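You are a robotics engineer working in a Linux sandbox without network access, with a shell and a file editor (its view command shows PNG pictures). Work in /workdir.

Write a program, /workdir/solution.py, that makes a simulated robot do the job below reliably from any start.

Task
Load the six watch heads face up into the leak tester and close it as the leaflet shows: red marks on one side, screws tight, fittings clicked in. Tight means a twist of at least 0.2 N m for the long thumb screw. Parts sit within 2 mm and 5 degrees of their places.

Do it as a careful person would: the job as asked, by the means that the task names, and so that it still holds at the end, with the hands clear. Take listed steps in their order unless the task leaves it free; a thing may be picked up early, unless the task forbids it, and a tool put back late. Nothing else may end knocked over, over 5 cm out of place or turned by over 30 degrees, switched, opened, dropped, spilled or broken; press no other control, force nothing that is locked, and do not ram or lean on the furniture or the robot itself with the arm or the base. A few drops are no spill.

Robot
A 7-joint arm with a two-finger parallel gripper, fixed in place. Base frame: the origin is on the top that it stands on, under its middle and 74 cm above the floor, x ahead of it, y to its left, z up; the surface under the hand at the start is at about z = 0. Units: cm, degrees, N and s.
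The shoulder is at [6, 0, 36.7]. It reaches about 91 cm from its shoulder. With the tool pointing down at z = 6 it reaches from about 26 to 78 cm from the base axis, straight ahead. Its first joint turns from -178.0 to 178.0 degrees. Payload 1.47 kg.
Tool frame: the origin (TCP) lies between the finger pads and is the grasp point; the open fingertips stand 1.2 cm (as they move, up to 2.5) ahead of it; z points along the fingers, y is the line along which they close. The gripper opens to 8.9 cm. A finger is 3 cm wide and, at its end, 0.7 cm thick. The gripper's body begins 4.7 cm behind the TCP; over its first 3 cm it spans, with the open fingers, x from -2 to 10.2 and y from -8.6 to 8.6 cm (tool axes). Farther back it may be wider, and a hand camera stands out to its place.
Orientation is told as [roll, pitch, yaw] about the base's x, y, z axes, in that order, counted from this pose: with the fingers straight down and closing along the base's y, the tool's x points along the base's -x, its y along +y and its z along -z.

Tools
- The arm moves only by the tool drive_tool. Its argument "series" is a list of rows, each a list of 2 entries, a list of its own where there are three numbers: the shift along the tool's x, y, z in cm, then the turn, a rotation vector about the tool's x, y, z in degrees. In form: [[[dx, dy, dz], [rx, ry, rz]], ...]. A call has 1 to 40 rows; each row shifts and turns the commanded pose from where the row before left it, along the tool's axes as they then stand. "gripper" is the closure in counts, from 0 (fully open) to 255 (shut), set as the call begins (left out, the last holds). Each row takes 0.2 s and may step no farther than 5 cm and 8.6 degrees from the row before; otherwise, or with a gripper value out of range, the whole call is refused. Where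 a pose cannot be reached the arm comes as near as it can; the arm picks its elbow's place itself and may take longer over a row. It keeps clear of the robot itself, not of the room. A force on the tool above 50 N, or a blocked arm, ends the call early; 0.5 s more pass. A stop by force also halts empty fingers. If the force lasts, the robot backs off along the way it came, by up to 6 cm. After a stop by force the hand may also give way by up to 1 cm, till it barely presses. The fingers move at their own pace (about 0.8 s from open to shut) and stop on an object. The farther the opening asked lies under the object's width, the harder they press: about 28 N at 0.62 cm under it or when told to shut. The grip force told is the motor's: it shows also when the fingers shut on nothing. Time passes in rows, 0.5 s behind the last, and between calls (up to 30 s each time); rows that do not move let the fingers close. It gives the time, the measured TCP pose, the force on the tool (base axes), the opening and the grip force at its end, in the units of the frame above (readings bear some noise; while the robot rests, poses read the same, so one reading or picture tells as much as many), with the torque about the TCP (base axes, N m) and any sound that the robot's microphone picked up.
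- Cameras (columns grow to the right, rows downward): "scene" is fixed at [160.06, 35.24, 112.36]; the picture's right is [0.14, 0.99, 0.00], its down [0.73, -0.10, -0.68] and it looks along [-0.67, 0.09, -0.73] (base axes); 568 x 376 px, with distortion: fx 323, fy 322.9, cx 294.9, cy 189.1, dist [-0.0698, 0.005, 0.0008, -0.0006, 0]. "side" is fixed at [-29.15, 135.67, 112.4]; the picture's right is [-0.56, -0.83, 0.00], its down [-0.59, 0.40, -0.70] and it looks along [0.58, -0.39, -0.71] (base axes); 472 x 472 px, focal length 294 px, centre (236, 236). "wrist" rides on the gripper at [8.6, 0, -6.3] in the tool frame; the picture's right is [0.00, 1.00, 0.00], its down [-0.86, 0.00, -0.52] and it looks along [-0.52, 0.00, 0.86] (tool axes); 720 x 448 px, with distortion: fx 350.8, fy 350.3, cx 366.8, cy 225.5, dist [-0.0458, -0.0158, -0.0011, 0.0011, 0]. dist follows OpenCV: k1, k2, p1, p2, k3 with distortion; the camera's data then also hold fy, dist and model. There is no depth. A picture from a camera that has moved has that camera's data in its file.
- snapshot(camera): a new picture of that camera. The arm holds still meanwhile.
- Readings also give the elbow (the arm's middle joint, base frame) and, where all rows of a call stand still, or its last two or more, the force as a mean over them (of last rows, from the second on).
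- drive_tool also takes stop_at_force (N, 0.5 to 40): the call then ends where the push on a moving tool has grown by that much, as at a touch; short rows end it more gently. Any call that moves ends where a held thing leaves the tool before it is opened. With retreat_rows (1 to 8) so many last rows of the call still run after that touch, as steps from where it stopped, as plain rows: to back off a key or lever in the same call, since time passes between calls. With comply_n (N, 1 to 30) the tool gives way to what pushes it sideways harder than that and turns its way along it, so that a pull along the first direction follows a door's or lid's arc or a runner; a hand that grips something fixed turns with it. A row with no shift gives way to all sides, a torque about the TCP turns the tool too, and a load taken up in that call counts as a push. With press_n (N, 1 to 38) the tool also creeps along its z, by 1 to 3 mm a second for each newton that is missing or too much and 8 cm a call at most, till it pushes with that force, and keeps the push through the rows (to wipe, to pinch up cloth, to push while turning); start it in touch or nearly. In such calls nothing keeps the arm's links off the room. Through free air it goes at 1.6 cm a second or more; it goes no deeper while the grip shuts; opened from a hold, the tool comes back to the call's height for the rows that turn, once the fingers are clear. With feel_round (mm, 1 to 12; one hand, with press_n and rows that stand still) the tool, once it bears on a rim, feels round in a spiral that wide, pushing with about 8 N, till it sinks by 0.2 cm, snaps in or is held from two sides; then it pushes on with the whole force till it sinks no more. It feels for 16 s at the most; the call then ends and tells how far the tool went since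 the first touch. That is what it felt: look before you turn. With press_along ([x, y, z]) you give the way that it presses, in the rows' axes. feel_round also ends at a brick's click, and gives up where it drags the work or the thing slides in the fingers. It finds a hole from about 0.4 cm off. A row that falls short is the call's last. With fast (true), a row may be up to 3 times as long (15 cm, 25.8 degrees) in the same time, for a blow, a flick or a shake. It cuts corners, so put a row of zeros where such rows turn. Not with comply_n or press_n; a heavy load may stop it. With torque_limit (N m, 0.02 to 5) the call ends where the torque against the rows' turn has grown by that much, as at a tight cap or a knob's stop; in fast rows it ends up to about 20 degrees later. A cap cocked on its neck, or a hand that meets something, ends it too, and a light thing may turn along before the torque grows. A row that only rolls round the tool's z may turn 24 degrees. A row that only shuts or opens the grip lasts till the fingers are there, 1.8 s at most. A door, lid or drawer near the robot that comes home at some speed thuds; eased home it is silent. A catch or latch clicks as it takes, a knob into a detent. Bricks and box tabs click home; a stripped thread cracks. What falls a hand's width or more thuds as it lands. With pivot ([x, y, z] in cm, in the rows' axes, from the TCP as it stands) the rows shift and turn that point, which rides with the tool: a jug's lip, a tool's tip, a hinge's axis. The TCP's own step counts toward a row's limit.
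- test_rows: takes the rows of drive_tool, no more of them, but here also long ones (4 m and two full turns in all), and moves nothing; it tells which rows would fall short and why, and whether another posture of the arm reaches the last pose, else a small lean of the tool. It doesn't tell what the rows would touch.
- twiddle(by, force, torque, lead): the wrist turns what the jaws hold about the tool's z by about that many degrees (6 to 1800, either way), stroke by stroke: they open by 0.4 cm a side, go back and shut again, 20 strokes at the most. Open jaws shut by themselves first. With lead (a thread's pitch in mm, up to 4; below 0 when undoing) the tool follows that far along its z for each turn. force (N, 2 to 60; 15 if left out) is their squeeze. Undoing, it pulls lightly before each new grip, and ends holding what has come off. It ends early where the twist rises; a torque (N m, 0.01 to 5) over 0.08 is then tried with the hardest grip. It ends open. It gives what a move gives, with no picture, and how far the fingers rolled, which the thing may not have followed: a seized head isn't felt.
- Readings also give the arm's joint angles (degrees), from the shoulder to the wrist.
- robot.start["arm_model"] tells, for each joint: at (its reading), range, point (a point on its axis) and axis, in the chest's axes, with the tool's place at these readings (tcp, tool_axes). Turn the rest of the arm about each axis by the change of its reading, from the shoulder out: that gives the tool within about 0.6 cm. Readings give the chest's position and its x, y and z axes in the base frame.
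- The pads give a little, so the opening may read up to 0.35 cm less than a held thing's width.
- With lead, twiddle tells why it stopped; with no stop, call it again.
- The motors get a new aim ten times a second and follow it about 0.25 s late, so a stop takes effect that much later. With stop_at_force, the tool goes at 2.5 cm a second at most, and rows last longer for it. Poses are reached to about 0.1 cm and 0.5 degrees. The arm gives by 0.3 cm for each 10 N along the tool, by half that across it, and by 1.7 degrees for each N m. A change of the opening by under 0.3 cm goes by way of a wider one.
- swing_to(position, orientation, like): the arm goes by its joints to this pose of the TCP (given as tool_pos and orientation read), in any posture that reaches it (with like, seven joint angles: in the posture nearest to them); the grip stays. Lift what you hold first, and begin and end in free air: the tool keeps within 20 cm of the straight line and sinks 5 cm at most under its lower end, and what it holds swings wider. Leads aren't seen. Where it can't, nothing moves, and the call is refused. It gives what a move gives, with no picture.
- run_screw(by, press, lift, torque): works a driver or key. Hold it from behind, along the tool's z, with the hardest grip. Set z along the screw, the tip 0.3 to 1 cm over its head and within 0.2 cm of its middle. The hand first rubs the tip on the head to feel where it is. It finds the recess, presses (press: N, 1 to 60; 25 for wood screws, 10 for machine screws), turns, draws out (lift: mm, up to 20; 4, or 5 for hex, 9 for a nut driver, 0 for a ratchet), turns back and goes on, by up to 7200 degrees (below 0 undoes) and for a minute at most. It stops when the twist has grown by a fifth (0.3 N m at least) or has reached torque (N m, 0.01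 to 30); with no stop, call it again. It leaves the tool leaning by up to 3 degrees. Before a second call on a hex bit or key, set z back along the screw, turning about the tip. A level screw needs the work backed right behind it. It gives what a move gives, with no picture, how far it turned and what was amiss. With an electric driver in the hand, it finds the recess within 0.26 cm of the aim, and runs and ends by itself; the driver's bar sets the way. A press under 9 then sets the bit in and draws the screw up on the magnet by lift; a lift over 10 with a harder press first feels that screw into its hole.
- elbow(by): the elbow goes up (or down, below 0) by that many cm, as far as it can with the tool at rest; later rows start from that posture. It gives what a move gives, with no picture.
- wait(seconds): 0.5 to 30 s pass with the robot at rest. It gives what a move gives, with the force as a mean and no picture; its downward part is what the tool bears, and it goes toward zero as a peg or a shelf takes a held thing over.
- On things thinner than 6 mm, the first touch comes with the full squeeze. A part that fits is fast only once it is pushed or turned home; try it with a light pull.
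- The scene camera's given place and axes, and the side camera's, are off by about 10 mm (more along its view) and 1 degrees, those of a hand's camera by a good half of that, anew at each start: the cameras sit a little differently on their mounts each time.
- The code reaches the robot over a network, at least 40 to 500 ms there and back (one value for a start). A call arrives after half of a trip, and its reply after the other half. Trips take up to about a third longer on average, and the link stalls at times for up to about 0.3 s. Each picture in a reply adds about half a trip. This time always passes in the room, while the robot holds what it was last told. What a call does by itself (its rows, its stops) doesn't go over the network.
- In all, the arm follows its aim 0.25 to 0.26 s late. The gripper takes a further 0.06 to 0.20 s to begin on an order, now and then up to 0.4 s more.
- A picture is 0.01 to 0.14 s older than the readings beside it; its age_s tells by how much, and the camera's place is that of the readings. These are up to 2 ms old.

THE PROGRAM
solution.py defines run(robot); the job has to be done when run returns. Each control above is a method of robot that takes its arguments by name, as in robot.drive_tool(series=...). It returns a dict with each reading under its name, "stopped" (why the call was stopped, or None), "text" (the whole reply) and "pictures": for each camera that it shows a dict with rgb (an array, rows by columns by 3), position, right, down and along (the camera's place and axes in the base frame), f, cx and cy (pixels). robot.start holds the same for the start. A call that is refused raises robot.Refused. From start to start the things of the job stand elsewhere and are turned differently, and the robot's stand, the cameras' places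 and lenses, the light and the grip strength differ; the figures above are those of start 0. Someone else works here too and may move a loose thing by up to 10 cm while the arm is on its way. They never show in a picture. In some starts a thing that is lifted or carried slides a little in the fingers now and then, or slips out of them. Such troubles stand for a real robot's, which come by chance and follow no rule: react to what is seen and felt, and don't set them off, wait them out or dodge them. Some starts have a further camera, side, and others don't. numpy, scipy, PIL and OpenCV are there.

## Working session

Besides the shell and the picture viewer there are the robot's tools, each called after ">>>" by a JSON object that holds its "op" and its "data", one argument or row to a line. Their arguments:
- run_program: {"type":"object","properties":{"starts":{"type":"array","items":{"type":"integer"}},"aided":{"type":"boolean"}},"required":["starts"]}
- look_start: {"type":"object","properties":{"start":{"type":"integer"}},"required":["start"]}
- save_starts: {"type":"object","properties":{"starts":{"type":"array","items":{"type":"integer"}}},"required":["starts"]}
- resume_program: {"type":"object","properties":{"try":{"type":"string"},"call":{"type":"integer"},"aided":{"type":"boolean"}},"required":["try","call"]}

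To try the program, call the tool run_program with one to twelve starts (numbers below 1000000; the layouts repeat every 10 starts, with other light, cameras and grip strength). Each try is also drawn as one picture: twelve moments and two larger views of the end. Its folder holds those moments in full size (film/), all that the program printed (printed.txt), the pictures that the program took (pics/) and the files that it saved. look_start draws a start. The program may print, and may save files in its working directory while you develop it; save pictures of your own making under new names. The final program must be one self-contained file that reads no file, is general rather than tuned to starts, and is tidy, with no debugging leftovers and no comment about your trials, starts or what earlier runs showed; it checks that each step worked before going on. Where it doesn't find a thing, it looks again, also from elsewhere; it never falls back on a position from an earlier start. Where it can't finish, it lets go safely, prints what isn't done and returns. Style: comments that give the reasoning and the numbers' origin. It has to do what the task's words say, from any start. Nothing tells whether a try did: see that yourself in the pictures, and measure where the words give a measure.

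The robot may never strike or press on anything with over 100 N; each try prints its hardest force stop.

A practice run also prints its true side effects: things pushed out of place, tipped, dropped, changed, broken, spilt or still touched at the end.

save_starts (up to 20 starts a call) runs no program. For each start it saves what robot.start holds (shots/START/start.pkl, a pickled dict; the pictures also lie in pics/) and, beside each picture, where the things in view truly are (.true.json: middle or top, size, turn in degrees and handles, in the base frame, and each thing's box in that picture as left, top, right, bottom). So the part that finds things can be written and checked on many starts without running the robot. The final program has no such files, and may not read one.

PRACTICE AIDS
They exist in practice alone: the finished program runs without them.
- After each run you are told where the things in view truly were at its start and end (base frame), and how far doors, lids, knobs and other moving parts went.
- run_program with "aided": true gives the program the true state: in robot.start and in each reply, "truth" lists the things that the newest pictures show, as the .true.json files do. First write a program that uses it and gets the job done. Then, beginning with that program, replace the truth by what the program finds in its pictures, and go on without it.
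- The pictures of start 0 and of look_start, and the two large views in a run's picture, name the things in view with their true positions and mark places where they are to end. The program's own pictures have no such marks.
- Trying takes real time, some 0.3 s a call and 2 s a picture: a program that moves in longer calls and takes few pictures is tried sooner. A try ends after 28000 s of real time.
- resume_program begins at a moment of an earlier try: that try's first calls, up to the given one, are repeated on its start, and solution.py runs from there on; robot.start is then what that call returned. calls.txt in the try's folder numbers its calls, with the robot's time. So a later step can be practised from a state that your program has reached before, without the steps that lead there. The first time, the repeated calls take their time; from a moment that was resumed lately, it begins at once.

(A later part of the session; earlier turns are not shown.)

```bash
cd /workdir && cat src/p1_base.py src/p2_vision.py
```

```text
"""Load six watch heads into the leak tester and close it, in the leaflet's order:
rack, three heads, rack, three heads, tube, lid, four screws, pump, valve, gauge.

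Everything is found with the hand camera, by laying the parts' known outlines over its
pictures. Units are cm, degrees and N. A pose is a 4 x 4 matrix in the base frame.
"""
import contextlib
import functools
import itertools
import re

import cv2
import numpy as np
from scipy.ndimage import gaussian_filter1d
from scipy.spatial.transform import Rotation


class Trouble(Exception):
    """A step did not work, and trying again did not help."""


class Lost(Trouble):
    """A part is not where it should be. It is likeliest to lie near one of `places`."""

    def __init__(self, part, places):
        super().__init__(f"the {part.kind.name} keeps getting away")
        self.part, self.places = part, places


# ----------------------------------------------------------------------------------------
# Poses
# ----------------------------------------------------------------------------------------

UP = np.array([0.0, 0.0, 1.0])
FINGERS_DOWN = np.diag([-1.0, 1.0, -1.0])       # the tool's axes at orientation [0, 0, 0]


def wrap(angle, period=360.0):
    return (angle + period / 2) % period - period / 2


def unit(v):
    return v / np.linalg.norm(v, axis=-1, keepdims=True)


def turn(vector):
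    """The rotation matrix of a rotation vector in degrees."""
    return cv2.Rodrigues(np.radians(np.asarray(vector, float)))[0]


def turn_vector(matrix):
    return Rotation.from_matrix(matrix).as_rotvec(degrees=True)


def pose(place, axes=np.eye(3)):
    result = np.eye(4)
    result[:3, :3], result[:3, 3] = axes, place
    return result


def upright(place, yaw=0.0):
    return pose(place, turn(UP * yaw))


def spun(frame, angle):
    """A frame turned about its own z axis."""
    return frame @ upright((0, 0, 0), angle)


def leaning(place, toward, lean, pivot):
    """The frame of a part whose top leans toward an azimuth, and whose axis passes through
    `place` at `pivot` cm from its foot. Its y axis is level."""
    axes = turn(UP * toward) @ turn((0, lean, 0))
    return pose(place - pivot * axes[:, 2], axes)


def shifted(frame, by):
    return pose(frame[:3, 3] + by, frame[:3, :3])


def raised(frame, by):
    return shifted(frame, UP * by)


def carry(frame, points):
    """Points given in a frame, told in the frame's parent."""
    return np.asarray(points, float) @ frame[:3, :3].T + frame[:3, 3]


def inverse(frame):
    return pose(-frame[:3, :3].T @ frame[:3, 3], frame[:3, :3].T)


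def yaw_of(frame):
    """Works for parts and for the tool, whose y axis stays level in this job."""
    return np.degrees(np.arctan2(-frame[0, 1], frame[1, 1]))


def lean_of(frame):
    return np.degrees(np.arccos(np.clip(frame[2, 2], -1, 1)))


def tumbled(frame):
    """Whether a part leans too far to be gripped as if it stood."""
    return lean_of(frame) > 25


def apart(a, b):
    """The level distance between two poses."""
    return np.linalg.norm(a[:2, 3] - b[:2, 3])


def tool_axes(orientation):
    return Rotation.from_euler("xyz", orientation, degrees=True).as_matrix() @ FINGERS_DOWN


def orientation_of(frame):
    return Rotation.from_matrix(frame[:3, :3] @ FINGERS_DOWN).as_euler("xyz", degrees=True)


def on_circle(radius, angle, z=0.0):
    return np.array([radius * np.cos(np.radians(angle)), radius * np.sin(np.radians(angle)), z])


# ----------------------------------------------------------------------------------------
# The hand
# ----------------------------------------------------------------------------------------

# The hand camera's data-sheet pose in the tool frame (columns: right, down, along).
CAMERA = pose([8.6, 0, -6.3],
              np.array([[0, 1, 0], [-0.8557, 0, -0.5175], [-0.5175, 0, 0.8557]]).T)
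FINGER_HALF = 1.5                               # a finger is 3 cm wide


def fingertip(width):
    """How far the tips stand ahead of the TCP. They swing on 5.5 cm links, which gives the
    data sheet's 1.2 cm when open and 2.5 cm at most."""
    return np.sqrt(5.5 ** 2 - (width / 2 - 0.9) ** 2) - 3.0


def finger_outline(width, side, profile):
    """Tool-frame points of one finger, from (thickness, distance behind the tip) pairs."""
    return np.array([[x, side * (width / 2 + thick), fingertip(width) - back]
                     for x in (-FINGER_HALF, 0, FINGER_HALF) for thick, back in profile])


@functools.lru_cache()
def hand_points(width):
    """Points on the hand's underside: fingers, knuckles, body and camera. The body's are
    the data sheet's (it begins 4.7 cm behind the TCP and reaches out to x = 10.2)."""
    profile = [(0, 0), (0.7, 0), (1.2, 1), (1.3, 2.2), (1.6, 3.5), (2.9, 4.3), (4.15, 5.2)]
    body = [[x, y, -4.7] for x in (-2, 0, 2) for y in np.linspace(-5.5, 5.5, 9)]
    camera = [[x, y, -4.7] for x in np.linspace(3.2, 10.4, 7) for y in np.linspace(-3, 3, 5)]
    back = [[x, y, -7.7] for x in (-4, 11) for y in (-4, -2, 0, 2, 4)]
    back += [on_circle(5, angle, z) for angle in range(0, 360, 45) for z in (-11, -15, -25)]
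    return np.vstack([finger_outline(width, 1, profile), finger_outline(width, -1, profile),
                      body, camera, back])


# ----------------------------------------------------------------------------------------
# Outlines, and laying them over pictures
# ----------------------------------------------------------------------------------------

# Mixes of red, green and blue. An edge is told by the mix that falls from inside to outside.
LIGHT = np.array([1, 1, 1]) / 3
RED = np.array([1.0, -1, 0])
DEEP_RED = np.array([0.5, -1, 0])               # also tells red in shadow from lit wood
BLUE = np.array([-1.0, 0, 1])
SMOKY = np.array([-1.2, 0.8, -0.15])            # greener and darker
CREAM = np.array([0.7, 0.7, -0.7])
BRASS = np.array([0.3, 0.3, -1])
ANY = np.zeros(3)                               # any change of colour will do
# The side of a rim that shows to a camera over it. From under it, the other side shows.
ALL, NEAR, FAR = 0, 1, -1


class Outline:
    """The edges of a part in its own frame: z up, the origin under its middle."""

    def __init__(self):
        self.rows = np.zeros((0, 13))           # point, normal, tangent, mix, side
        self.flanks = []                        # cylinders on the axis whose sides show as edges
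        self.solids = []                        # upright cylinders that hide what is behind

    def _add(self, points, normals, mix, side):
        n = len(points)
        self.rows = np.vstack([self.rows, np.c_[points, normals, np.cross(UP, normals),
                                                np.tile(mix, (n, 1)), np.full(n, side)]])
        return self

    def rim(self, centre, radius, mix, side=ALL, count=48):
        normals = np.array([on_circle(1, a) for a in np.arange(count) * 360 / count])
        return self._add(centre + radius * normals, normals, mix, side)

    def box(self, centre, half_x, half_y, mix, side=ALL, count=20):
        half = np.array([half_x, half_y, 0])
        for normal in np.array([[1, 0, 0], [0, 1, 0], [-1, 0, 0], [0, -1, 0]]):
            along = np.linspace(-0.85, 0.85, count)[:, None] * np.cross(UP, normal)
            self._add(centre + (normal + along) * half, np.tile(normal, (count, 1)), mix, side)
        return self

    def post(self, radius, low, high, mix, count=48):
        """A cylinder of one colour on the part's axis: only its silhouette shows."""
        self.rim(UP * high, radius, mix, FAR, count).rim(UP * low, radius, mix, NEAR, count)
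        return self.flank(radius, low, high, mix).solid(0, 0, radius, low, high)

    def flank(self, radius, low, high, mix):
        self.flanks.append((radius, low, high, mix))
        return self

    def solid(self, x, y, radius, low, high):
        self.solids.append((x, y, radius, low, high))
        return self

    def middle(self):
        return (self.rows[:, 2].min() + self.rows[:, 2].max()) / 2

    def seen_from(self, eye):
        """The rows that show from a point of the part's frame. Marks on its top blur together
        unless they are seen from 15 degrees over it."""
        rays = unit(eye - self.rows[:, :3])
        facing = np.sum(rays * self.rows[:, 3:6], axis=1) * np.sign(rays[:, 2])
        side = self.rows[:, 12]
        rows = [self.rows[np.where(side == ALL, rays[:, 2] > 0.25, facing * side > 0.02)]]
        distance = np.hypot(eye[0], eye[1])
        for radius, low, high, mix in self.flanks:
            count = int(7 * (high - low) * distance / np.hypot(distance, eye[2] - high))
            for sign in (1, -1) if distance > 2 * radius and count > 1 else ():
                angle = np.arctan2(eye[1], eye[0]) + sign * np.arccos(radius / distance)
                normal = on_circle(1, np.degrees(angle))
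                rows.append(np.c_[normal * radius + np.linspace(UP * (low + 0.1),
                                                                UP * (high - 0.1), count),
                                  np.tile(np.r_[normal, UP, mix, ALL], (count, 1))])
        rows = np.vstack(rows)
        return rows[~hidden(rows[:, :3], eye, self.solids, -0.03)]

    def drawn(self, frame, eye, project):
        """The rows that show of a part in this frame, where `project` puts them in a picture,
        and the outward directions across the edges there."""
        rows = self.seen_from(carry(inverse(frame), eye))
        pixels, outward, along = [
            project(carry(frame, rows[:, :3] + 0.01 * step))
            for step in (0, rows[:, 3:6] - rows[:, 12:] * UP, rows[:, 6:9])]
        across = unit((along - pixels)[:, ::-1] * (1, -1) + 1e-9)
        return rows, pixels, across * np.sign(np.sum(across * (outward - pixels), axis=1))[:, None]


def hidden(points, eye, solids, margin):
    """Which points lie behind one of the upright cylinders (x, y, radius, low, high)."""
    result = np.zeros(len(points), bool)
    ray = eye - points
    for x, y, radius, low, high in solids:
        enter, leave = np.sort([(z - points[:, 2]) / ray[:, 2] for z in (low + 0.02, high - 0.02)],
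                               axis=0)
        offset = (x, y) - points[:, :2]
        nearest = np.sum(offset * ray[:, :2], axis=1) / (np.sum(ray[:, :2] ** 2, axis=1) + 1e-9)
        nearest = np.clip(nearest, np.maximum(enter, 0), np.maximum(leave, 0))
        miss = np.linalg.norm(offset - nearest[:, None] * ray[:, :2], axis=1)
        result |= (leave > 0) & (miss < radius + margin)
    return result


class View:
    """A picture of the hand camera. `mount` is the camera's true pose within its told one; all
    views share this one array, so that the calibration also corrects earlier views."""

    def __init__(self, picture, width, mount):
        self.rgb = picture["rgb"].astype(np.float32)
        self.lens = picture
        axes = np.array([picture["right"], picture["down"], picture["along"]]).T
        self.told = pose(picture["position"], Rotation.from_matrix(axes).as_matrix())
        self.tool = self.told @ inverse(CAMERA)
        self.mount = mount
        self.width = width

    @property
    def camera(self):
        return self.told @ self.mount

    def project(self, points, camera=None):
        """Pixels of base-frame points; far outside the picture for what is out of view."""
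        local = carry(inverse(self.camera if camera is None else camera), points)
        depth = np.maximum(local[..., 2], 1e-3)
        x, y = local[..., 0] / depth, local[..., 1] / depth
        r2 = x * x + y * y
        k1, k2, p1, p2, k3 = self.lens["dist"]
        gain = 1 + r2 * (k1 + r2 * (k2 + r2 * k3))
        u = self.lens["f"] * (x * gain + 2 * p1 * x * y + p2 * (r2 + 2 * x * x))
        v = self.lens["fy"] * (y * gain + p1 * (r2 + 2 * y * y) + 2 * p2 * x * y)
        pixels = np.stack([u + self.lens["cx"], v + self.lens["cy"]], axis=-1)
        pixels[r2 > 2.2] = -1000                # past the corners the lens formula folds back
        return pixels

    def free(self):
        """255 where the fingers do not cover the picture."""
        mask = np.zeros(self.rgb.shape[:2], np.uint8)
        mask[4:-4, 4:-4] = 255
        for side, profile in itertools.product((1, -1), (
                [(-0.05, -0.05), (0.95, -0.05), (-0.05, 4), (1.1, 4)],
                [(-0.05, 3), (2.0, 3), (-0.05, 5.5), (2.8, 5.5)])):
            corners = self.project(carry(self.tool, finger_outline(self.width, side, profile)))
            hull = cv2.convexHull(corners[corners[:, 0] > -999].astype(np.int32))
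            if hull is not None:
                cv2.fillConvexPoly(mask, hull, 0)
        return cv2.erode(mask, np.ones((5, 5), np.uint8))

    def sample(self, pixels, image=None, method=cv2.INTER_LINEAR):
        pixels = pixels.astype(np.float32)
        return cv2.remap(self.rgb if image is None else image,
                         pixels[..., 0], pixels[..., 1], method)

    def edges(self, outline, frame, reach, blockers):
        """Searches `reach` pixels across each edge of the outline for the steepest fall of its
        colour mix. Gives the points, where they were seen, the search's direction, and how
        many points were in view."""
        eye = self.camera[:3, 3]
        rows, pixels, across = outline.drawn(frame, eye, self.project)
        shows = ~hidden(carry(frame, rows[:, :3]), eye, blockers, 0.15)
        if len(rows):
            shows &= self.sample(pixels[None], self.free())[0] == 255
        rows, pixels, across = rows[shows], pixels[shows], across[shows]
        if not len(rows):
            return rows[:, :3], pixels, pixels, 0
        steps = np.arange(-reach - 2, reach + 2.01, 0.25)
        profile = self.sample(pixels[:, None] + steps[:, None] * across[:, None],
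                              method=cv2.INTER_CUBIC)
        slope = 4 * gaussian_filter1d(profile, 2.5, axis=1, order=1)     # levels per pixel
        mix = rows[:, None, 9:12]
        fall = np.where(mix.any(axis=2), -np.sum(slope * mix, axis=2),
                        np.linalg.norm(slope, axis=2) / 1.7)
        fall *= 1 - 0.4 * (steps / (reach + 2)) ** 2                     # nearer edges first
        best = np.argmax(fall[:, 8:-8], axis=1) + 8
        before, peak, after = [fall[np.arange(len(best)), best + k] for k in (-1, 0, 1)]
        found = (peak >= before) & (peak >= after) & (peak > 3)          # grain stays under 3
        bend = np.minimum(before - 2 * peak + after, -1e-6)
        offset = steps[best] + 0.125 * (before - after) / bend           # the parabola's top
        seen = pixels + offset[:, None] * across
        return rows[found, :3], seen[found], across[found], len(rows)


def slide(direction, spread):
    """A way in which a fit may move a part, scaled to how far it is likely to."""
    return np.r_[np.asarray(direction) * spread, 0, 0, 0]


def swivel(axis, spread, lever=np.zeros(3)):
    """The same for a turn; `lever` runs from the pivot to the part's origin."""
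    return np.r_[np.cross(np.radians(axis * spread), lever), axis * spread]


def nudged(frame, twist):
    return pose(frame[:3, 3] + twist[:3], turn(twist[3:]) @ frame[:3, :3])


LEVEL = [slide((1, 0, 0), 2), slide((0, 1, 0), 2)]
SPIN = [swivel(UP, 10)]
HEIGHT = [slide(UP, 1)]
LEAN = [swivel(axis, 5) for axis in np.eye(3)[:2]]


class Fit:
    """Moves an outline along `freedoms` until it lies on the edges in the views. With
    `calibrate`, the camera's mount is fitted too. `match` is the share of the points in view
    that end within a pixel of an edge; `count` is the number of points in view. `score` is
    the match marked down for few points, which can fit by chance. `evidence`, hits less
    misses, tells which of several outlines explains more of the pictures."""

    def __init__(self, outline, frame, views, freedoms, reaches=(6, 3, 2), blockers=(),
                 calibrate=False):
        twists = np.array(freedoms).reshape(-1, 6)
        mount = views[0].mount
        first_mount = mount.copy()

        def state(x):
            # The data sheet has the mount off by about 0.6 cm and 0.6 degrees.
            return (nudged(frame, x[:len(twists)] @ twists),
                    nudged(first_mount, 0.6 * x[len(twists):]) if calibrate else first_mount)

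        def misses(x):
            part, camera = state(x)
            return np.concatenate([
                np.sum((view.project(carry(part, points), view.told @ camera) - seen) * across, 1)
                for view, (points, seen, across, _) in zip(views, edges)])

        x = np.zeros(len(twists) + 6 * calibrate)
        for reach in reaches:
            edges = [view.edges(outline, state(x)[0], reach, blockers) for view in views]
            for _ in range(4 if len(x) else 0):
                # Gauss-Newton with Cauchy weights. Neighbouring points err together, so each
                # counts as good to a pixel only, against the freedoms' likely spread.
                miss = misses(x)
                slopes = np.array([(misses(x + 1e-3 * e) - miss) / 1e-3 for e in np.eye(len(x))])
                weighted = slopes / (1 + (miss / max(0.4, reach / 4)) ** 2)
                x -= np.linalg.solve(weighted @ slopes.T + np.eye(len(x)), weighted @ miss + x)
            mount[:] = state(x)[1]
        self.frame = state(x)[0]
        self.count = sum(edge[3] for edge in edges)
        # The outlines are good to 0.5 mm, which is more than a pixel from close up.
        distance = min(np.linalg.norm((view.camera - self.frame)[:3, 3]) for view in views)
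        slack = max(1, 0.07 * views[0].lens["f"] / distance)
        hits = np.sum(np.abs(misses(x)) < slack)
        self.match, self.score = hits / max(self.count, 1), hits / (self.count + 20)
        self.evidence = hits - (self.count - hits)


def ring_places(views, height, rings, limit):
    """The likeliest places of a round part. Each view is laid flat on the plane at `height`,
    where the part's rings (radius, colour mix) are true circles. A place scores by the share
    of them along which the mix falls outward, averaged over the views that show it."""
    cell = 0.15
    eyes = np.array([view.camera[:2, 3] for view in views])
    xs, ys = [np.arange(eyes[:, k].min() - 42, eyes[:, k].max() + 42, cell) for k in (0, 1)]
    grid = np.dstack(np.meshgrid(xs, ys) + (np.full((len(ys), len(xs)), height),))
    total, cover = np.zeros((2,) + grid.shape[:2], np.float32)
    for view in views:
        pixels = view.project(grid)
        shows = (view.sample(pixels, view.free()) == 255).astype(np.float32)
        shows *= np.linalg.norm(grid - view.camera[:3, 3], axis=2) < 60  # too coarse beyond
        flat = cv2.GaussianBlur(view.sample(pixels), (0, 0), 1.0)
        for radius, mix in rings:
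            span = np.arange(-int(radius / cell) - 3, int(radius / cell) + 4) * cell
            offsets = np.meshgrid(span, span)
            distance = np.hypot(*offsets) + 1e-6
            band = np.exp(-((distance - radius) / cell) ** 2)
            band /= band.sum() * len(rings)
            tone = flat @ mix.astype(np.float32)
            slopes = [cv2.Sobel(tone, -1, 1 - k, k, scale=1 / 8) for k in (0, 1)]
            weight = shows / np.sqrt(slopes[0] ** 2 + slopes[1] ** 2 + 3 ** 2)
            for slope, offset in zip(slopes, offsets):
                total -= cv2.filter2D(slope * weight, -1, band * offset / distance)
            cover += cv2.filter2D(shows, -1, band)
    score = total / (cover + 0.4)               # a place barely seen must not win by chance
    places = []
    for _ in range(limit):
        row, column = np.unravel_index(np.argmax(score), score.shape)
        if score[row, column] < 0.25:
            break
        places.append(grid[row, column])
        cv2.circle(score, (int(column), int(row)), int(1.5 * rings[0][0] / cell), 0, -1)
    return places


def edge_field(flat, mix):
    """For each cell of a picture a complex number, up to 1 long, that points the way in which
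    the mix falls. For ANY the two ways across an edge are made one, by doubling the angle."""
    slopes = cv2.Sobel(flat, -1, 1, 0, scale=1 / 8) + 1j * cv2.Sobel(flat, -1, 0, 1, scale=1 / 8)
    if mix.any():
        fall = -slopes @ mix.astype(np.float32)
        return fall / np.sqrt(np.abs(fall) ** 2 + 3 ** 2)
    return np.sum(slopes ** 2, axis=2) / np.sum(np.abs(slopes) ** 2 + 3 ** 2, axis=2)


def likely_poses(outline, frames, view, limit):
    """The likeliest poses of a part within 15 cm of where `frames` try out its attitudes. The
    view is laid flat on the plane through the outline's middle, where a shift of the part is
    a shift of its picture, so that each attitude is tried at all places at once."""
    cell, size, border = 0.2, 150, 40
    eye, middle = view.camera[:3, 3], carry(frames[0], UP * outline.middle())
    span = (np.arange(size + 2 * border) - size // 2 - border) * cell
    pixels = view.project(middle + np.dstack(np.meshgrid(span, span, 0)))
    shows = view.sample(pixels, view.free()) == 255
    flat = cv2.GaussianBlur(view.sample(pixels), (0, 0), 1.0)

    def flatten(points):
        on_plane = eye + (points - eye) * (middle[2] - eye[2]) / (points[:, 2:] - eye[2])
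        return (on_plane - middle)[:, :2] / cell + border

    fields, scores = {}, np.zeros((len(frames), size, size), np.float32)
    for frame, score in zip(frames, scores):
        rows, cells, across = [every[::2] for every in outline.drawn(frame, eye, flatten)]
        cells = np.clip(np.rint(cells).astype(int), 0, 2 * border)
        for mix, (x, y), way in zip(map(tuple, rows[:, 9:12]), cells, across @ (1, -1j)):
            if mix not in fields:
                fields[mix] = edge_field(flat, np.array(mix)) * shows
            weight = np.complex64(way if any(mix) else way ** 2) / (len(rows) + 10)
            score += (fields[mix][y:y + size, x:x + size] * weight).real
    best, poses = scores.max(axis=0), []
    for _ in range(limit):
        y, x = np.unravel_index(np.argmax(best), best.shape)
        shift = np.array([x - size // 2, y - size // 2, 0]) * cell
        poses.append(shifted(frames[np.argmax(scores[:, y, x])], shift))
        cv2.circle(best, (int(x), int(y)), 4, 0, -1)
    return poses
```

```bash
cd /workdir && cat src/p3_parts.py src/p4_arm.py
```

```text
# ----------------------------------------------------------------------------------------
# The parts. Their sizes were measured from close pictures, to about 0.2 mm.
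# ----------------------------------------------------------------------------------------

TRAY = 0.6                                      # the trays' top
FLOOR = 1.2                                     # the top of the tester's base plate
CORNERS = [(5.4, 5.4), (-5.4, -5.4), (5.4, -5.4), (-5.4, 5.4)]      # screws, crosswise
BUSH_TOP = 2.35                                 # the threaded bushes that take the screws
POCKETS = [on_circle(2.87, angle, 0.3) for angle in (90, 210, 330)]  # in a rack's frame
RACK_STEP = 1.8                                 # a rack's hub carries the next rack this high
TUBE_HEIGHT = 5.0
LID_UNDER, LID_TOP = 0.6, 1.6                   # the lid's plate, over its spigot's end


class Kind:
    """What is known of one kind of part.
    rest: the height of its foot in the tray. solids: (x, y, radius, top) cylinders round it.
    rings: (height over its foot, [(radius, mix)]) by which it is searched for.
    marks: points whose `mark_mix` is highest at the right yaw, which repeats by `period`."""

    def __init__(self, name, number, rest, outline, rings, solids, marks=(), mark_mix=None,
                 period=None):
        self.name, self.number, self.rest, self.outline = name, number, rest, outline
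        self.rings, self.solids = rings, solids
        self.marks, self.mark_mix, self.period = np.array(marks), mark_mix, period
        self.freedoms = LEVEL + (SPIN if period else [])
        self.bare = outline                     # its outline when it hangs in the hand
        self.body = None                        # the same from any side, if it can tumble


def plug():
    """The brass stub with which each fitting begins."""
    outline = Outline().rim(np.zeros(3), 0.35, BRASS, NEAR, 16)
    return outline.flank(0.37, 0, 0.9, BRASS).solid(0, 0, 0.37, 0, 0.9)


def base_kind():
    """Its frame has the red mark on the -x side, as the lid's has."""
    outline = Outline().box((0, 0, FLOOR), 7.45, 7.45, BLUE, FAR)
    outline.box((-6.85, 0, FLOOR), 0.43, 2.2, RED, count=8)
    outline.rim((0, 0, 1.78), 5.68, LIGHT, NEAR, 90).rim((0, 0, FLOOR), 5.68, LIGHT, FAR, 90)
    outline.rim((0, 0, 1.78), 6.07, -LIGHT, FAR, 90).rim((0, 0, FLOOR), 6.07, -LIGHT, NEAR, 90)
    for x, y in CORNERS:
        outline.rim((x, y, BUSH_TOP), 0.76, -BLUE, FAR, 20).solid(x, y, 0.76, FLOOR, BUSH_TOP)
    marks = [(-6.85, y, FLOOR) for y in np.linspace(-2.2, 2.2, 9)]
    solids = [(0, 0, 7.5, FLOOR)] + [(x, y, radius, top) for x, y in CORNERS
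                                     for radius, top in ((0.8, BUSH_TOP), (2.4, FLOOR))]
    return Kind("tester base", 1, 0, outline, (1.5, [(5.6, LIGHT), (6.15, -LIGHT)]),
                solids, marks, RED, 360)


def rack_kind():
    """Its three-cornered socket is turned like the base's peg at the same yaw."""
    outline = Outline().rim((0, 0, 0.3), 5.04, CREAM, count=120).solid(0, 0, 0.8, 0.3, 2.2)
    marks = []
    for pocket in POCKETS:
        outline.rim(pocket, 1.99, LIGHT, FAR)   # the shaded inner wall of a pocket
        marks += [pocket + on_circle(2.04, angle, 0.1) for angle in range(0, 360, 12)]
    return Kind("watch rack", 2, TRAY, outline, (0.3, [(5.04, CREAM)]),
                [(0, 0, 5.05, 0.3), (0, 0, 0.8, 2.4)], marks, -LIGHT, 120)


def head_kind():
    """The orange ring shows only on the face."""
    outline = Outline().rim((0, 0, 1.03), 1.69, RED).rim((0, 0, 1.03), 1.455, -RED)
    kind = Kind("watch head", 6, 1.05, outline.post(1.925, 0.1, 0.89, -LIGHT),
                (1.03, [(1.75, RED), (1.4, -RED)]), [(0, 0, 1.95, 1.05)])
    kind.body = outline
    return kind


def tube_kind():
    outline = Outline().rim((0, 0, 0), 5.2, -SMOKY, FAR, 120).rim((0, 0, 0), 5.6, SMOKY, NEAR, 120)
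    outline.rim((0, 0, TUBE_HEIGHT), 5.6, SMOKY, FAR, 120)
    outline.rim((0, 0, TUBE_HEIGHT), 5.2, -SMOKY, NEAR, 120)
    outline.flank(5.6, 0, TUBE_HEIGHT, SMOKY)
    return Kind("chamber tube", 1, TRAY, outline, (TUBE_HEIGHT, [(5.6, SMOKY)]),
                [(0, 0, 5.6, TUBE_HEIGHT)])


def lid_kind():
    outline = Outline().box((0, 0, LID_TOP), 6.59, 6.59, BLUE, FAR, 30)
    outline.box((0, 0, LID_UNDER), 6.59, 6.59, BLUE, NEAR, 30)
    outline.box((-6.0, 0, LID_TOP), 0.45, 2.2, RED, count=8)
    outline.rim((0, 0, 3.2), 1.61, -BLUE, FAR).solid(0, 0, 1.6, LID_TOP, 3.2)
    for x, y in CORNERS:
        outline.rim((x, y, LID_TOP), 0.35, -BLUE, count=12)
    for x in (-4, 4):
        outline.rim((x, 0, LID_TOP), 1.29, -BLUE, count=30).solid(x, 0, 0.76, LID_TOP, 2.6)
    marks = [(-6.0, y, LID_TOP) for y in np.linspace(-2.2, 2.2, 9)]
    solids = [(0, 0, 7.0, LID_TOP), (0, 0, 1.6, 3.2), (-4, 0, 0.8, 2.6), (4, 0, 0.8, 2.6)]
    solids += [(0.88 * x, 0.88 * y, 2.6, LID_TOP) for x, y in CORNERS]
    return Kind("lid", 1, TRAY, outline, (3.2, [(1.61, -BLUE)]), solids, marks, RED, 360)


def screw_kind():
    """From the side, the gleam along the steel shank shows better than the shank's edges."""
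    outline, bare, body = [Outline().post(1.26, 6.0, 7.0, -LIGHT) for _ in range(3)]
    kind = Kind("thumb screw", 4, 0.8, outline, (6.8, [(1.3, -LIGHT)]), [(0, 0, 1.3, 7.1)])
    kind.bare = bare.flank(0.29, 0, 4.5, ANY).rim((0, 0, 0), 0.29, ANY, NEAR, 24)
    kind.body = body.post(0.28, 0, 1.4, -LIGHT, 12).flank(0.1, 1.4, 5.4, LIGHT)
    kind.body.solid(0, 0, 0.6, 5.5, 6.0)
    return kind


def pump_kind():
    outline, bare = [Outline().rim((0, 0, 1.2), 0.98, ANY, NEAR).flank(1.0, 1.2, 6.3, ANY)
                     .solid(0, 0, 1.18, 7.1, 7.6) for _ in range(2)]
    outline.rim((0, 0, 7.58), 1.18, -LIGHT, FAR)
    kind = Kind("hand pump", 1, 0.8, outline, (7.5, [(1.2, -LIGHT)]), [(0, 0, 1.2, 7.9)])
    kind.bare = bare                            # in the hand its cap is black on black
    kind.body = plug().post(0.97, 1.1, 6.3, -LIGHT, 36).post(1.18, 7.2, 7.75, -LIGHT, 36)
    return kind


def valve_kind():
    outline = Outline().post(0.855, 1.56, 2.86, DEEP_RED)
    kind = Kind("bleed valve", 1, 0.8, outline, (2.6, [(0.9, RED)]), [(0, 0, 0.9, 2.9)])
    kind.body = plug().post(0.62, 0.9, 1.56, BRASS, 16).post(0.855, 1.56, 2.86, DEEP_RED)
    return kind


def gauge_kind():
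    """The needle's hub counts as much as the dial's edge, which a gleaming bezel can hide."""
    outline, body = [part.rim((0, 0, 3.18), 1.905, LIGHT).rim((0, 0, 3.18), 0.155, -LIGHT)
                     for part in (Outline(), plug())]
    kind = Kind("pressure gauge", 1, 0.8, outline, (3.18, [(1.95, LIGHT)]), [(0, 0, 2.1, 3.2)])
    kind.body = body.post(0.65, 0.9, 1.5, BRASS, 32).post(2.05, 1.7, 3.1, ANY)
    return kind


BASE, RACK, HEAD, TUBE, LID = base_kind(), rack_kind(), head_kind(), tube_kind(), lid_kind()
SCREW, PUMP, VALVE, GAUGE = screw_kind(), pump_kind(), valve_kind(), gauge_kind()
KINDS = (RACK, HEAD, TUBE, LID, SCREW, PUMP, VALVE, GAUGE)


def best_turn(kind, frame, views):
    """The frame turned about its axis, to 2 degrees, so that the part's marks show best."""
    if not kind.period:
        return frame
    frames = [spun(frame, yaw) for yaw in range(0, kind.period, 2)]
    points = np.array([carry(frame, kind.marks) for frame in frames])
    score = np.zeros(len(frames))
    for view in views:
        pixels = view.project(points)
        shows = view.sample(pixels, view.free()) == 255
        if shows.any():
            tone = view.sample(pixels) @ kind.mark_mix
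            score += np.sum((tone - np.median(tone[shows])) * shows, axis=1)
    return frames[np.argmax(score)]


def search(kind, views, reaches=(6, 3, 2)):
    """Fits of the kind's outline at its likeliest places in the views, the best first."""
    height, rings = kind.rings
    fits = []
    for place in ring_places(views, kind.rest + height, rings, kind.number + 4):
        frame = best_turn(kind, pose(place - UP * height), views)
        fits.append(Fit(kind.outline, frame, views, kind.freedoms, reaches))
    return sorted(fits, key=lambda fit: -fit.score)


def resting_poses(kind, view, place):
    """Where a part may have come to rest the right way up: nearly level, on the table or on
    anything up to the lid; a large one also steeply against something near the place."""
    height, rings = kind.rings
    for rest in np.arange(0, 8, 1.5):
        for middle in ring_places([view], rest + height, rings, kind.number + 2):
            yield pose(middle - UP * height)
    for lean in () if kind.body else range(20, 71, 10):
        foot = np.r_[place[:2], TRAY + kind.solids[0][2] * np.sin(np.radians(lean))]
        frames = [spun(leaning(foot, toward, lean, 0), yaw) for toward in range(0, 360, 15)
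                  for yaw in (range(0, 90, 10) if kind is LID else (0,))]
        yield from likely_poses(kind.outline, frames, view, kind.number + 1)


def search_fallen(kind, views, place):
    """Fits of a part in those poses, first in one view and then in all. Seen edge on, a flat
    part would fit any straight line."""
    freedoms = kind.freedoms + HEIGHT + LEAN
    fits = []
    for view in views:
        for frame in resting_poses(kind, view, place):
            fit = Fit(kind.outline, best_turn(kind, frame, [view]), [view], freedoms, (10, 6, 3, 2))
            if fit.score > 0.3 and unit((view.camera - fit.frame)[:3, 3]) @ fit.frame[:3, 2] > 0.3:
                frame = best_turn(kind, fit.frame, [view])
                fits.append(Fit(kind.outline, frame, views, freedoms, (15, 10, 6, 3, 2)))
    return fits


def fit_tumbled(kind, frame, views, reaches, blockers):
    """Fits a small part whichever way it lies, and also turned end for end."""
    middle = kind.body.middle()
    fits = []
    for start in (frame, frame @ pose(2 * middle * UP, turn((0, 180, 0)))):
        swivels = [swivel(start[:3, k], 10, -middle * start[:3, 2]) for k in (0, 1)]
        fits.append(Fit(kind.body, start, views, LEVEL + HEIGHT + swivels, reaches, blockers))
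    fit = max(fits, key=lambda fit: fit.evidence)
    toward = np.degrees(np.arctan2(fit.frame[1, 2], fit.frame[0, 2]))
    fit.frame = leaning(fit.frame[:3, 3], toward, lean_of(fit.frame), 0)
    return fit


def search_tumbled(kind, views, place, blockers):
    """Fits of a small part that lies near a place: on the table, in the tester or on its lid.
    From one attitude to the next, the part's ends move by 0.7 cm at most."""
    middle = kind.body.middle()
    step = 10 if middle > 2 else 20
    attitudes = [(toward, lean) for lean in range(0, 181, step) for toward in
                 np.linspace(0, 360, int(360 / step * np.sin(np.radians(lean))) + 2)[1:]]
    fits = []
    for view, height in itertools.product(views, (1, 4, 8)):
        frames = [leaning(np.r_[place[:2], height], *attitude, middle) for attitude in attitudes]
        for frame in likely_poses(kind.body, frames, view, kind.number + 4):
            fit = fit_tumbled(kind, frame, [view], (6, 3, 2), blockers)
            if fit.score > 0.3:
                fits.append(fit_tumbled(kind, fit.frame, views, (15, 10, 6, 3, 2), blockers))
    return fits


# ----------------------------------------------------------------------------------------
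# The arm
# ----------------------------------------------------------------------------------------

SHOULDER = np.array([6.0, 0.0, 36.7])
HIGH = 36.0                                     # a height that clears the leaflet with any load
STILL = [[0, 0, 0], [0, 0, 0]]                  # a row that lets 0.2 s pass


def hand_pose(place, yaw, pitch=0.0):
    """A tool pose with the fingers closing level. Pitch raises the camera's side."""
    return pose(place, tool_axes([0, pitch, yaw]))


def azimuth(place):
    return np.degrees(np.arctan2(place[1] - SHOULDER[1], place[0] - SHOULDER[0]))


def polar(tool):
    """Azimuth, radius, height, roll, pitch and heading. At heading 0 the camera is on the far
    side and the last joint in the middle of its range."""
    place = tool[:3, 3]
    roll, pitch, yaw = orientation_of(tool)
    return np.array([azimuth(place), np.linalg.norm((place - SHOULDER)[:2]), place[2],
                     roll, pitch, wrap(yaw - azimuth(place) - 180)])


def from_polar(values):
    angle, radius, height, roll, pitch, heading = values
    return pose(SHOULDER * (1, 1, 0) + on_circle(radius, angle, height),
                tool_axes([roll, pitch, angle + 180 + heading]))


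def arc(start, goal, pace=4.0):
    """Poses from start to goal round the first joint, so that the wrist never winds up."""
    first, change = polar(start), polar(goal) - polar(start)
    change[0] = wrap(change[0])
    length = np.hypot(np.linalg.norm(change[1:3]),
                      np.radians(change[0]) * (first[1] + max(change[1], 0)))
    angle = np.linalg.norm([change[3], change[4], change[0] + change[5]])
    count = int(max(length / pace, angle / 8)) + 1
    return [from_polar(first + change * k / count) for k in range(1, count + 1)]


def line(start, goal, pace=4.0):
    shift, vector = goal[:3, 3] - start[:3, 3], turn_vector(goal[:3, :3] @ start[:3, :3].T)
    count = int(max(np.linalg.norm(shift) / pace, np.linalg.norm(vector) / 8)) + 1
    return [nudged(start, np.r_[shift, vector] * k / count) for k in range(1, count + 1)]


class Posture:
    """How the arm stands for a tool pose, with its elbow up. By the arm's model the wrist's axes
    meet 24.7 cm behind the TCP and 7.6 cm to the side, the links are 29.8 and 35.1 cm long, and
    the forearm rolls about an axis that is 12.75 degrees steeper than its link."""

    def __init__(self, tool):
        along = tool[:3, 2]
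        flange = tool[:3, 3] - 24.7 * along - SHOULDER
        hinge = np.array([-flange[1], flange[0], 0])
        for _ in range(3):                      # wrist and roll depend on each other
            x, y, z = wrist = flange - 7.6 * unit(np.cross(along, hinge))
            stretch, outward = np.linalg.norm(wrist), np.array([x, y, 0]) / np.hypot(x, y)
            cosine = (stretch ** 2 + 35.1 ** 2 - 29.8 ** 2) / (2 * stretch * 35.1)
            slope = np.arcsin(z / stretch) - np.arccos(min(cosine, 1)) - np.radians(12.75)
            sideways = np.array([-outward[1], outward[0], 0])
            under = outward * np.sin(slope) - UP * np.cos(slope)
            # A wrist that is straight, or bent back, has only some 8 degrees of sideways lean.
            roll = np.arctan2(along @ sideways, max(along @ under, 0) + 0.1)
            hinge = sideways * np.cos(roll) - under * np.sin(roll)
        self.wrist, self.stretch, self.roll = SHOULDER + wrist, stretch, abs(np.degrees(roll))
        # The elbow's limits keep the stretch between 13.4 and 64.9 cm. The roll uses up some of
        # the last joint's +-175 degrees. The hand must stay off the robot's column, and a low
        # wrist off its plinth.
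        heading = wrap(yaw_of(tool) - azimuth(tool[:3, 3]) - 180)
        self.possible = (14.0 < stretch < 63.6 and self.roll < min(55, 150 - abs(heading))
                         and apart(tool, pose(SHOULDER)) > 11
                         and (self.wrist[2] > 20 or np.hypot(*self.wrist[:2]) > 24))


def in_reach(tool):
    return Posture(tool).possible


class Arm:
    """`tool` is the measured pose. `aim` is the commanded one, from which rows count."""

    def __init__(self, robot):
        self.robot = robot
        self.sounds = []
        self._read(robot.start)
        self.aim = self.tool

    def _read(self, reply):
        self.reply = reply
        self.tool = pose(reply["tool_pos"], tool_axes(reply["orientation"]))
        self.width = reply["grip_width"]
        self.force = np.array(reply["ft_force"])
        self.joints = reply["joint angles"]
        self.sounds += re.findall("[a-z]+", str(reply.get("heard") or ""))

    def call(self, name, **arguments):
        """A control that moves the tool in a way of its own."""
        self._read(getattr(self.robot, name)(**arguments))
        self.aim = self.tool

    def miss(self):
        """How far the tool is from its aim, with 4 degrees counting as 1 cm."""
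        miss = inverse(self.aim) @ self.tool
        return max(np.linalg.norm(miss[:3, 3]), np.linalg.norm(turn_vector(miss[:3, :3])) / 4)

    def take_bearings(self):
        """Each stop leaves the commanded pose a little off the one kept here. In free air the
        tool is within 0.1 cm and 0.5 degrees of it, so a larger miss is that drift."""
        if self.miss() > 0.17:
            self.aim = self.tool

    def follow(self, poses, rest=0, **options):
        """Drives through the poses and rests for some rows. False if it did not get there."""
        steps = [inverse(a) @ b for a, b in zip([self.aim] + poses, poses)]
        rows = [[step[:3, 3].tolist(), turn_vector(step[:3, :3]).tolist()] for step in steps]
        rows += [STILL] * rest
        start, self.aim = self.aim, (poses or [self.aim])[-1]
        for first in range(0, len(rows), 40):
            self._read(self.robot.drive_tool(series=rows[first:first + 40], **options))
            stop = self.reply["stopped"] or ""
            if "as far along" in stop:          # a touch leaves the aim on the rows' line
                way = self.aim[:3, 3] - start[:3, 3]
                share = (self.aim[:3, 3] - self.tool[:3, 3]) @ way / (way @ way + 1e-9)
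                self.aim = shifted(self.aim, -share * way)
                return False
            if stop or "out of reach" in self.reply["text"]:
                self.aim = self.tool
                return False
        if self.miss() > 0.5:                   # near its limits the arm lags
            self._read(self.robot.drive_tool(series=[STILL] * 3))
        return self.miss() < 0.8

    def move(self, goal, pace=4.0, **options):
        return self.follow(line(self.aim, goal, pace), **options)

    def rise(self, by, **options):
        return self.move(raised(self.aim, by), **options)

    def fingers(self, width):
        """Sets the opening, which falls by 0.0357 cm a count from 9 cm. 0 grips."""
        counts = 255 if width == 0 else int(np.clip((9.0 - width) / 0.0357, 0, 255))
        self.follow([], rest=1, gripper=counts)

    def swing(self, goal):
        """Goes to the goal by the joints, with the elbow over the line to the hand and the wrist
        unwound, where every joint has room. False if there is no such way."""
        angle, _, _, _, _, heading = polar(goal)
        try:
            self.call("swing_to", position=goal[:3, 3].tolist(),
                      orientation=orientation_of(goal).tolist(),
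                      like=[float(angle), 0, 0, 120, 0, 40, float(-heading)])
        except self.robot.Refused:
            return False
        if not self.reply["stopped"]:
            self.aim = goal
        return not self.reply["stopped"]

    def steer(self, goal):
        """The joints stick by 1 mm or so, and each small move shakes them loose, so the miss
        that is measured is made up for in small moves."""
        self.move(goal, 0.5)
        for _ in range(3):
            miss = (goal[:3, 3] - self.tool[:3, 3]) * (1, 1, 0)
            if np.linalg.norm(miss) < 0.06:
                break
            self.move(shifted(self.aim, 0.6 * miss))

    def straighten(self):
        """The elbow drifts sideways as the hand turns, and in the end into a joint's limit.
        Raising it as far as it goes brings it back over the line to the hand."""
        if abs(self.joints[2]) > 15:
            self._read(self.robot.elbow(by=20))

    def twisted(self):
        """Passing a singular posture can turn the shoulder or the wrist right over."""
        return max(abs(self.joints[2]), abs(self.joints[4])) > 90

    def climb(self):
        self.rise(max(HIGH - self.aim[2, 3], 0))

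    def untwist(self, goal):
        """Swings into a plain posture over the goal. That can take the hand far off its line,
        so it is done at a height that clears the leaflet."""
        self.climb()
        options = (raised(goal, HIGH - goal[2, 3]),
                   from_polar([azimuth(self.aim[:3, 3]), 44, HIGH, 0, 0, 0]))
        return any(map(self.swing, filter(in_reach, options)))

    def unwind(self):
        """Rolls the last joint back to the middle of its range."""
        count = int(abs(self.joints[6]) / 8) + 1
        self.follow([spun(self.aim, -self.joints[6] * k / count) for k in range(1, count + 1)])


def askew(tool, frame):
    """The sine of the angle by which the pads are out of square with a part's axis."""
    return abs(tool[:3, 1] @ frame[:3, 2])


class Grip:
    """How a kind of part is held. width: between the pads. low: the fingers' lowest corner over
    the part's foot. play: how much wider the fingers open. draw: the lift that frees it from
    its holder. offset: the held wall's distance from the part's middle. A small part is held
    `waist` cm from its foot once it has tumbled, and is laid down leaning by `lie` degrees."""

    def __init__(self, width, low, play, draw, offset=0.0, waist=None, lie=None):
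        self.width, self.low, self.play, self.draw = width, low, play, draw
        self.offset, self.waist, self.lie = offset, waist, lie

    def tool(self, frame, yaw, pitch, side=1):
        """The tool's pose on a part. A pitched finger holds the part close to its low corner,
        so that little of its depth is lost."""
        edge = -np.clip(pitch / 12, -1, 1) * (self.low < 3)
        height = self.low + (FINGER_HALF - abs(edge)) * np.sin(np.radians(abs(pitch)))
        tool = frame @ hand_pose(UP * height, yaw, pitch)
        return tool @ pose([-edge, side * self.offset, -fingertip(self.width)])

    def opening(self, tool, frame):
        """The play covers 15 degrees askew. Beyond that, the pads' corners need more room."""
        return self.width + self.play + round(6 * max(askew(tool, frame) - 0.26, 0), 1)

    def hold(self, tool, frame):
        """A part's frame in the tool's, once the pads have turned it square about its waist."""
        in_hand = inverse(tool) @ frame
        axis, waist = in_hand[:3, 2], self.waist or 0
        hinge = unit(np.cross((0, 1, 0), axis))
        axes = turn(hinge * np.degrees(np.arcsin(axis[1]))) @ in_hand[:3, :3]
        return pose(in_hand[:3, 3] + waist * (axis - axes[:, 2]), axes)

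    def rise(self, lean):
        """How high the middle of the waist, which is about 1 cm long, stands over its support."""
        return self.width / 2 * np.sin(np.radians(lean)) + 0.5 * abs(np.cos(np.radians(lean)))

    def support(self, frame):
        """The height of what the part rests on."""
        if self.waist and tumbled(frame):
            return carry(frame, UP * self.waist)[2] - self.rise(lean_of(frame))
        return frame[2, 3]

    def tool_across(self, frame, yaw, pitch):
        """The tool's pose on a tumbled part. The pads reach up to 0.5 cm past the waist's middle,
        and have it as far from their low corner as leaves that 0.2 cm over the support."""
        depth, angle = self.rise(lean_of(frame)) - 0.2, np.radians(abs(pitch))
        bite = min(0.5, 0.7 * depth)
        inset = min((depth - bite * np.cos(angle)) / (np.sin(angle) + 1e-6), FINGER_HALF)
        tool = hand_pose(carry(frame, UP * self.waist), yaw, pitch)
        return tool @ pose([np.sign(pitch) * (FINGER_HALF - inset), 0,
                            bite - fingertip(self.width)])


GRIPS = {RACK: Grip(1.6, 0.68, 1.2, 1.5),
         TUBE: Grip(0.6, 3.5, 1.2, 1.5, offset=5.29),
         LID: Grip(3.2, 1.8, 1.2, 1.5),
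         HEAD: Grip(3.9, 0.33, 0.7, 1.5, waist=0.5, lie=30),
         SCREW: Grip(2.55, 5.6, 1.2, 7.0, waist=6.5, lie=81),
         PUMP: Grip(2.0, 2.3, 1.5, 2.0, waist=3.8, lie=88),
         VALVE: Grip(1.75, 1.4, 1.2, 2.0, waist=2.3, lie=88),
         GAUGE: Grip(4.1, 1.6, 1.0, 2.0, waist=2.5, lie=48)}
```

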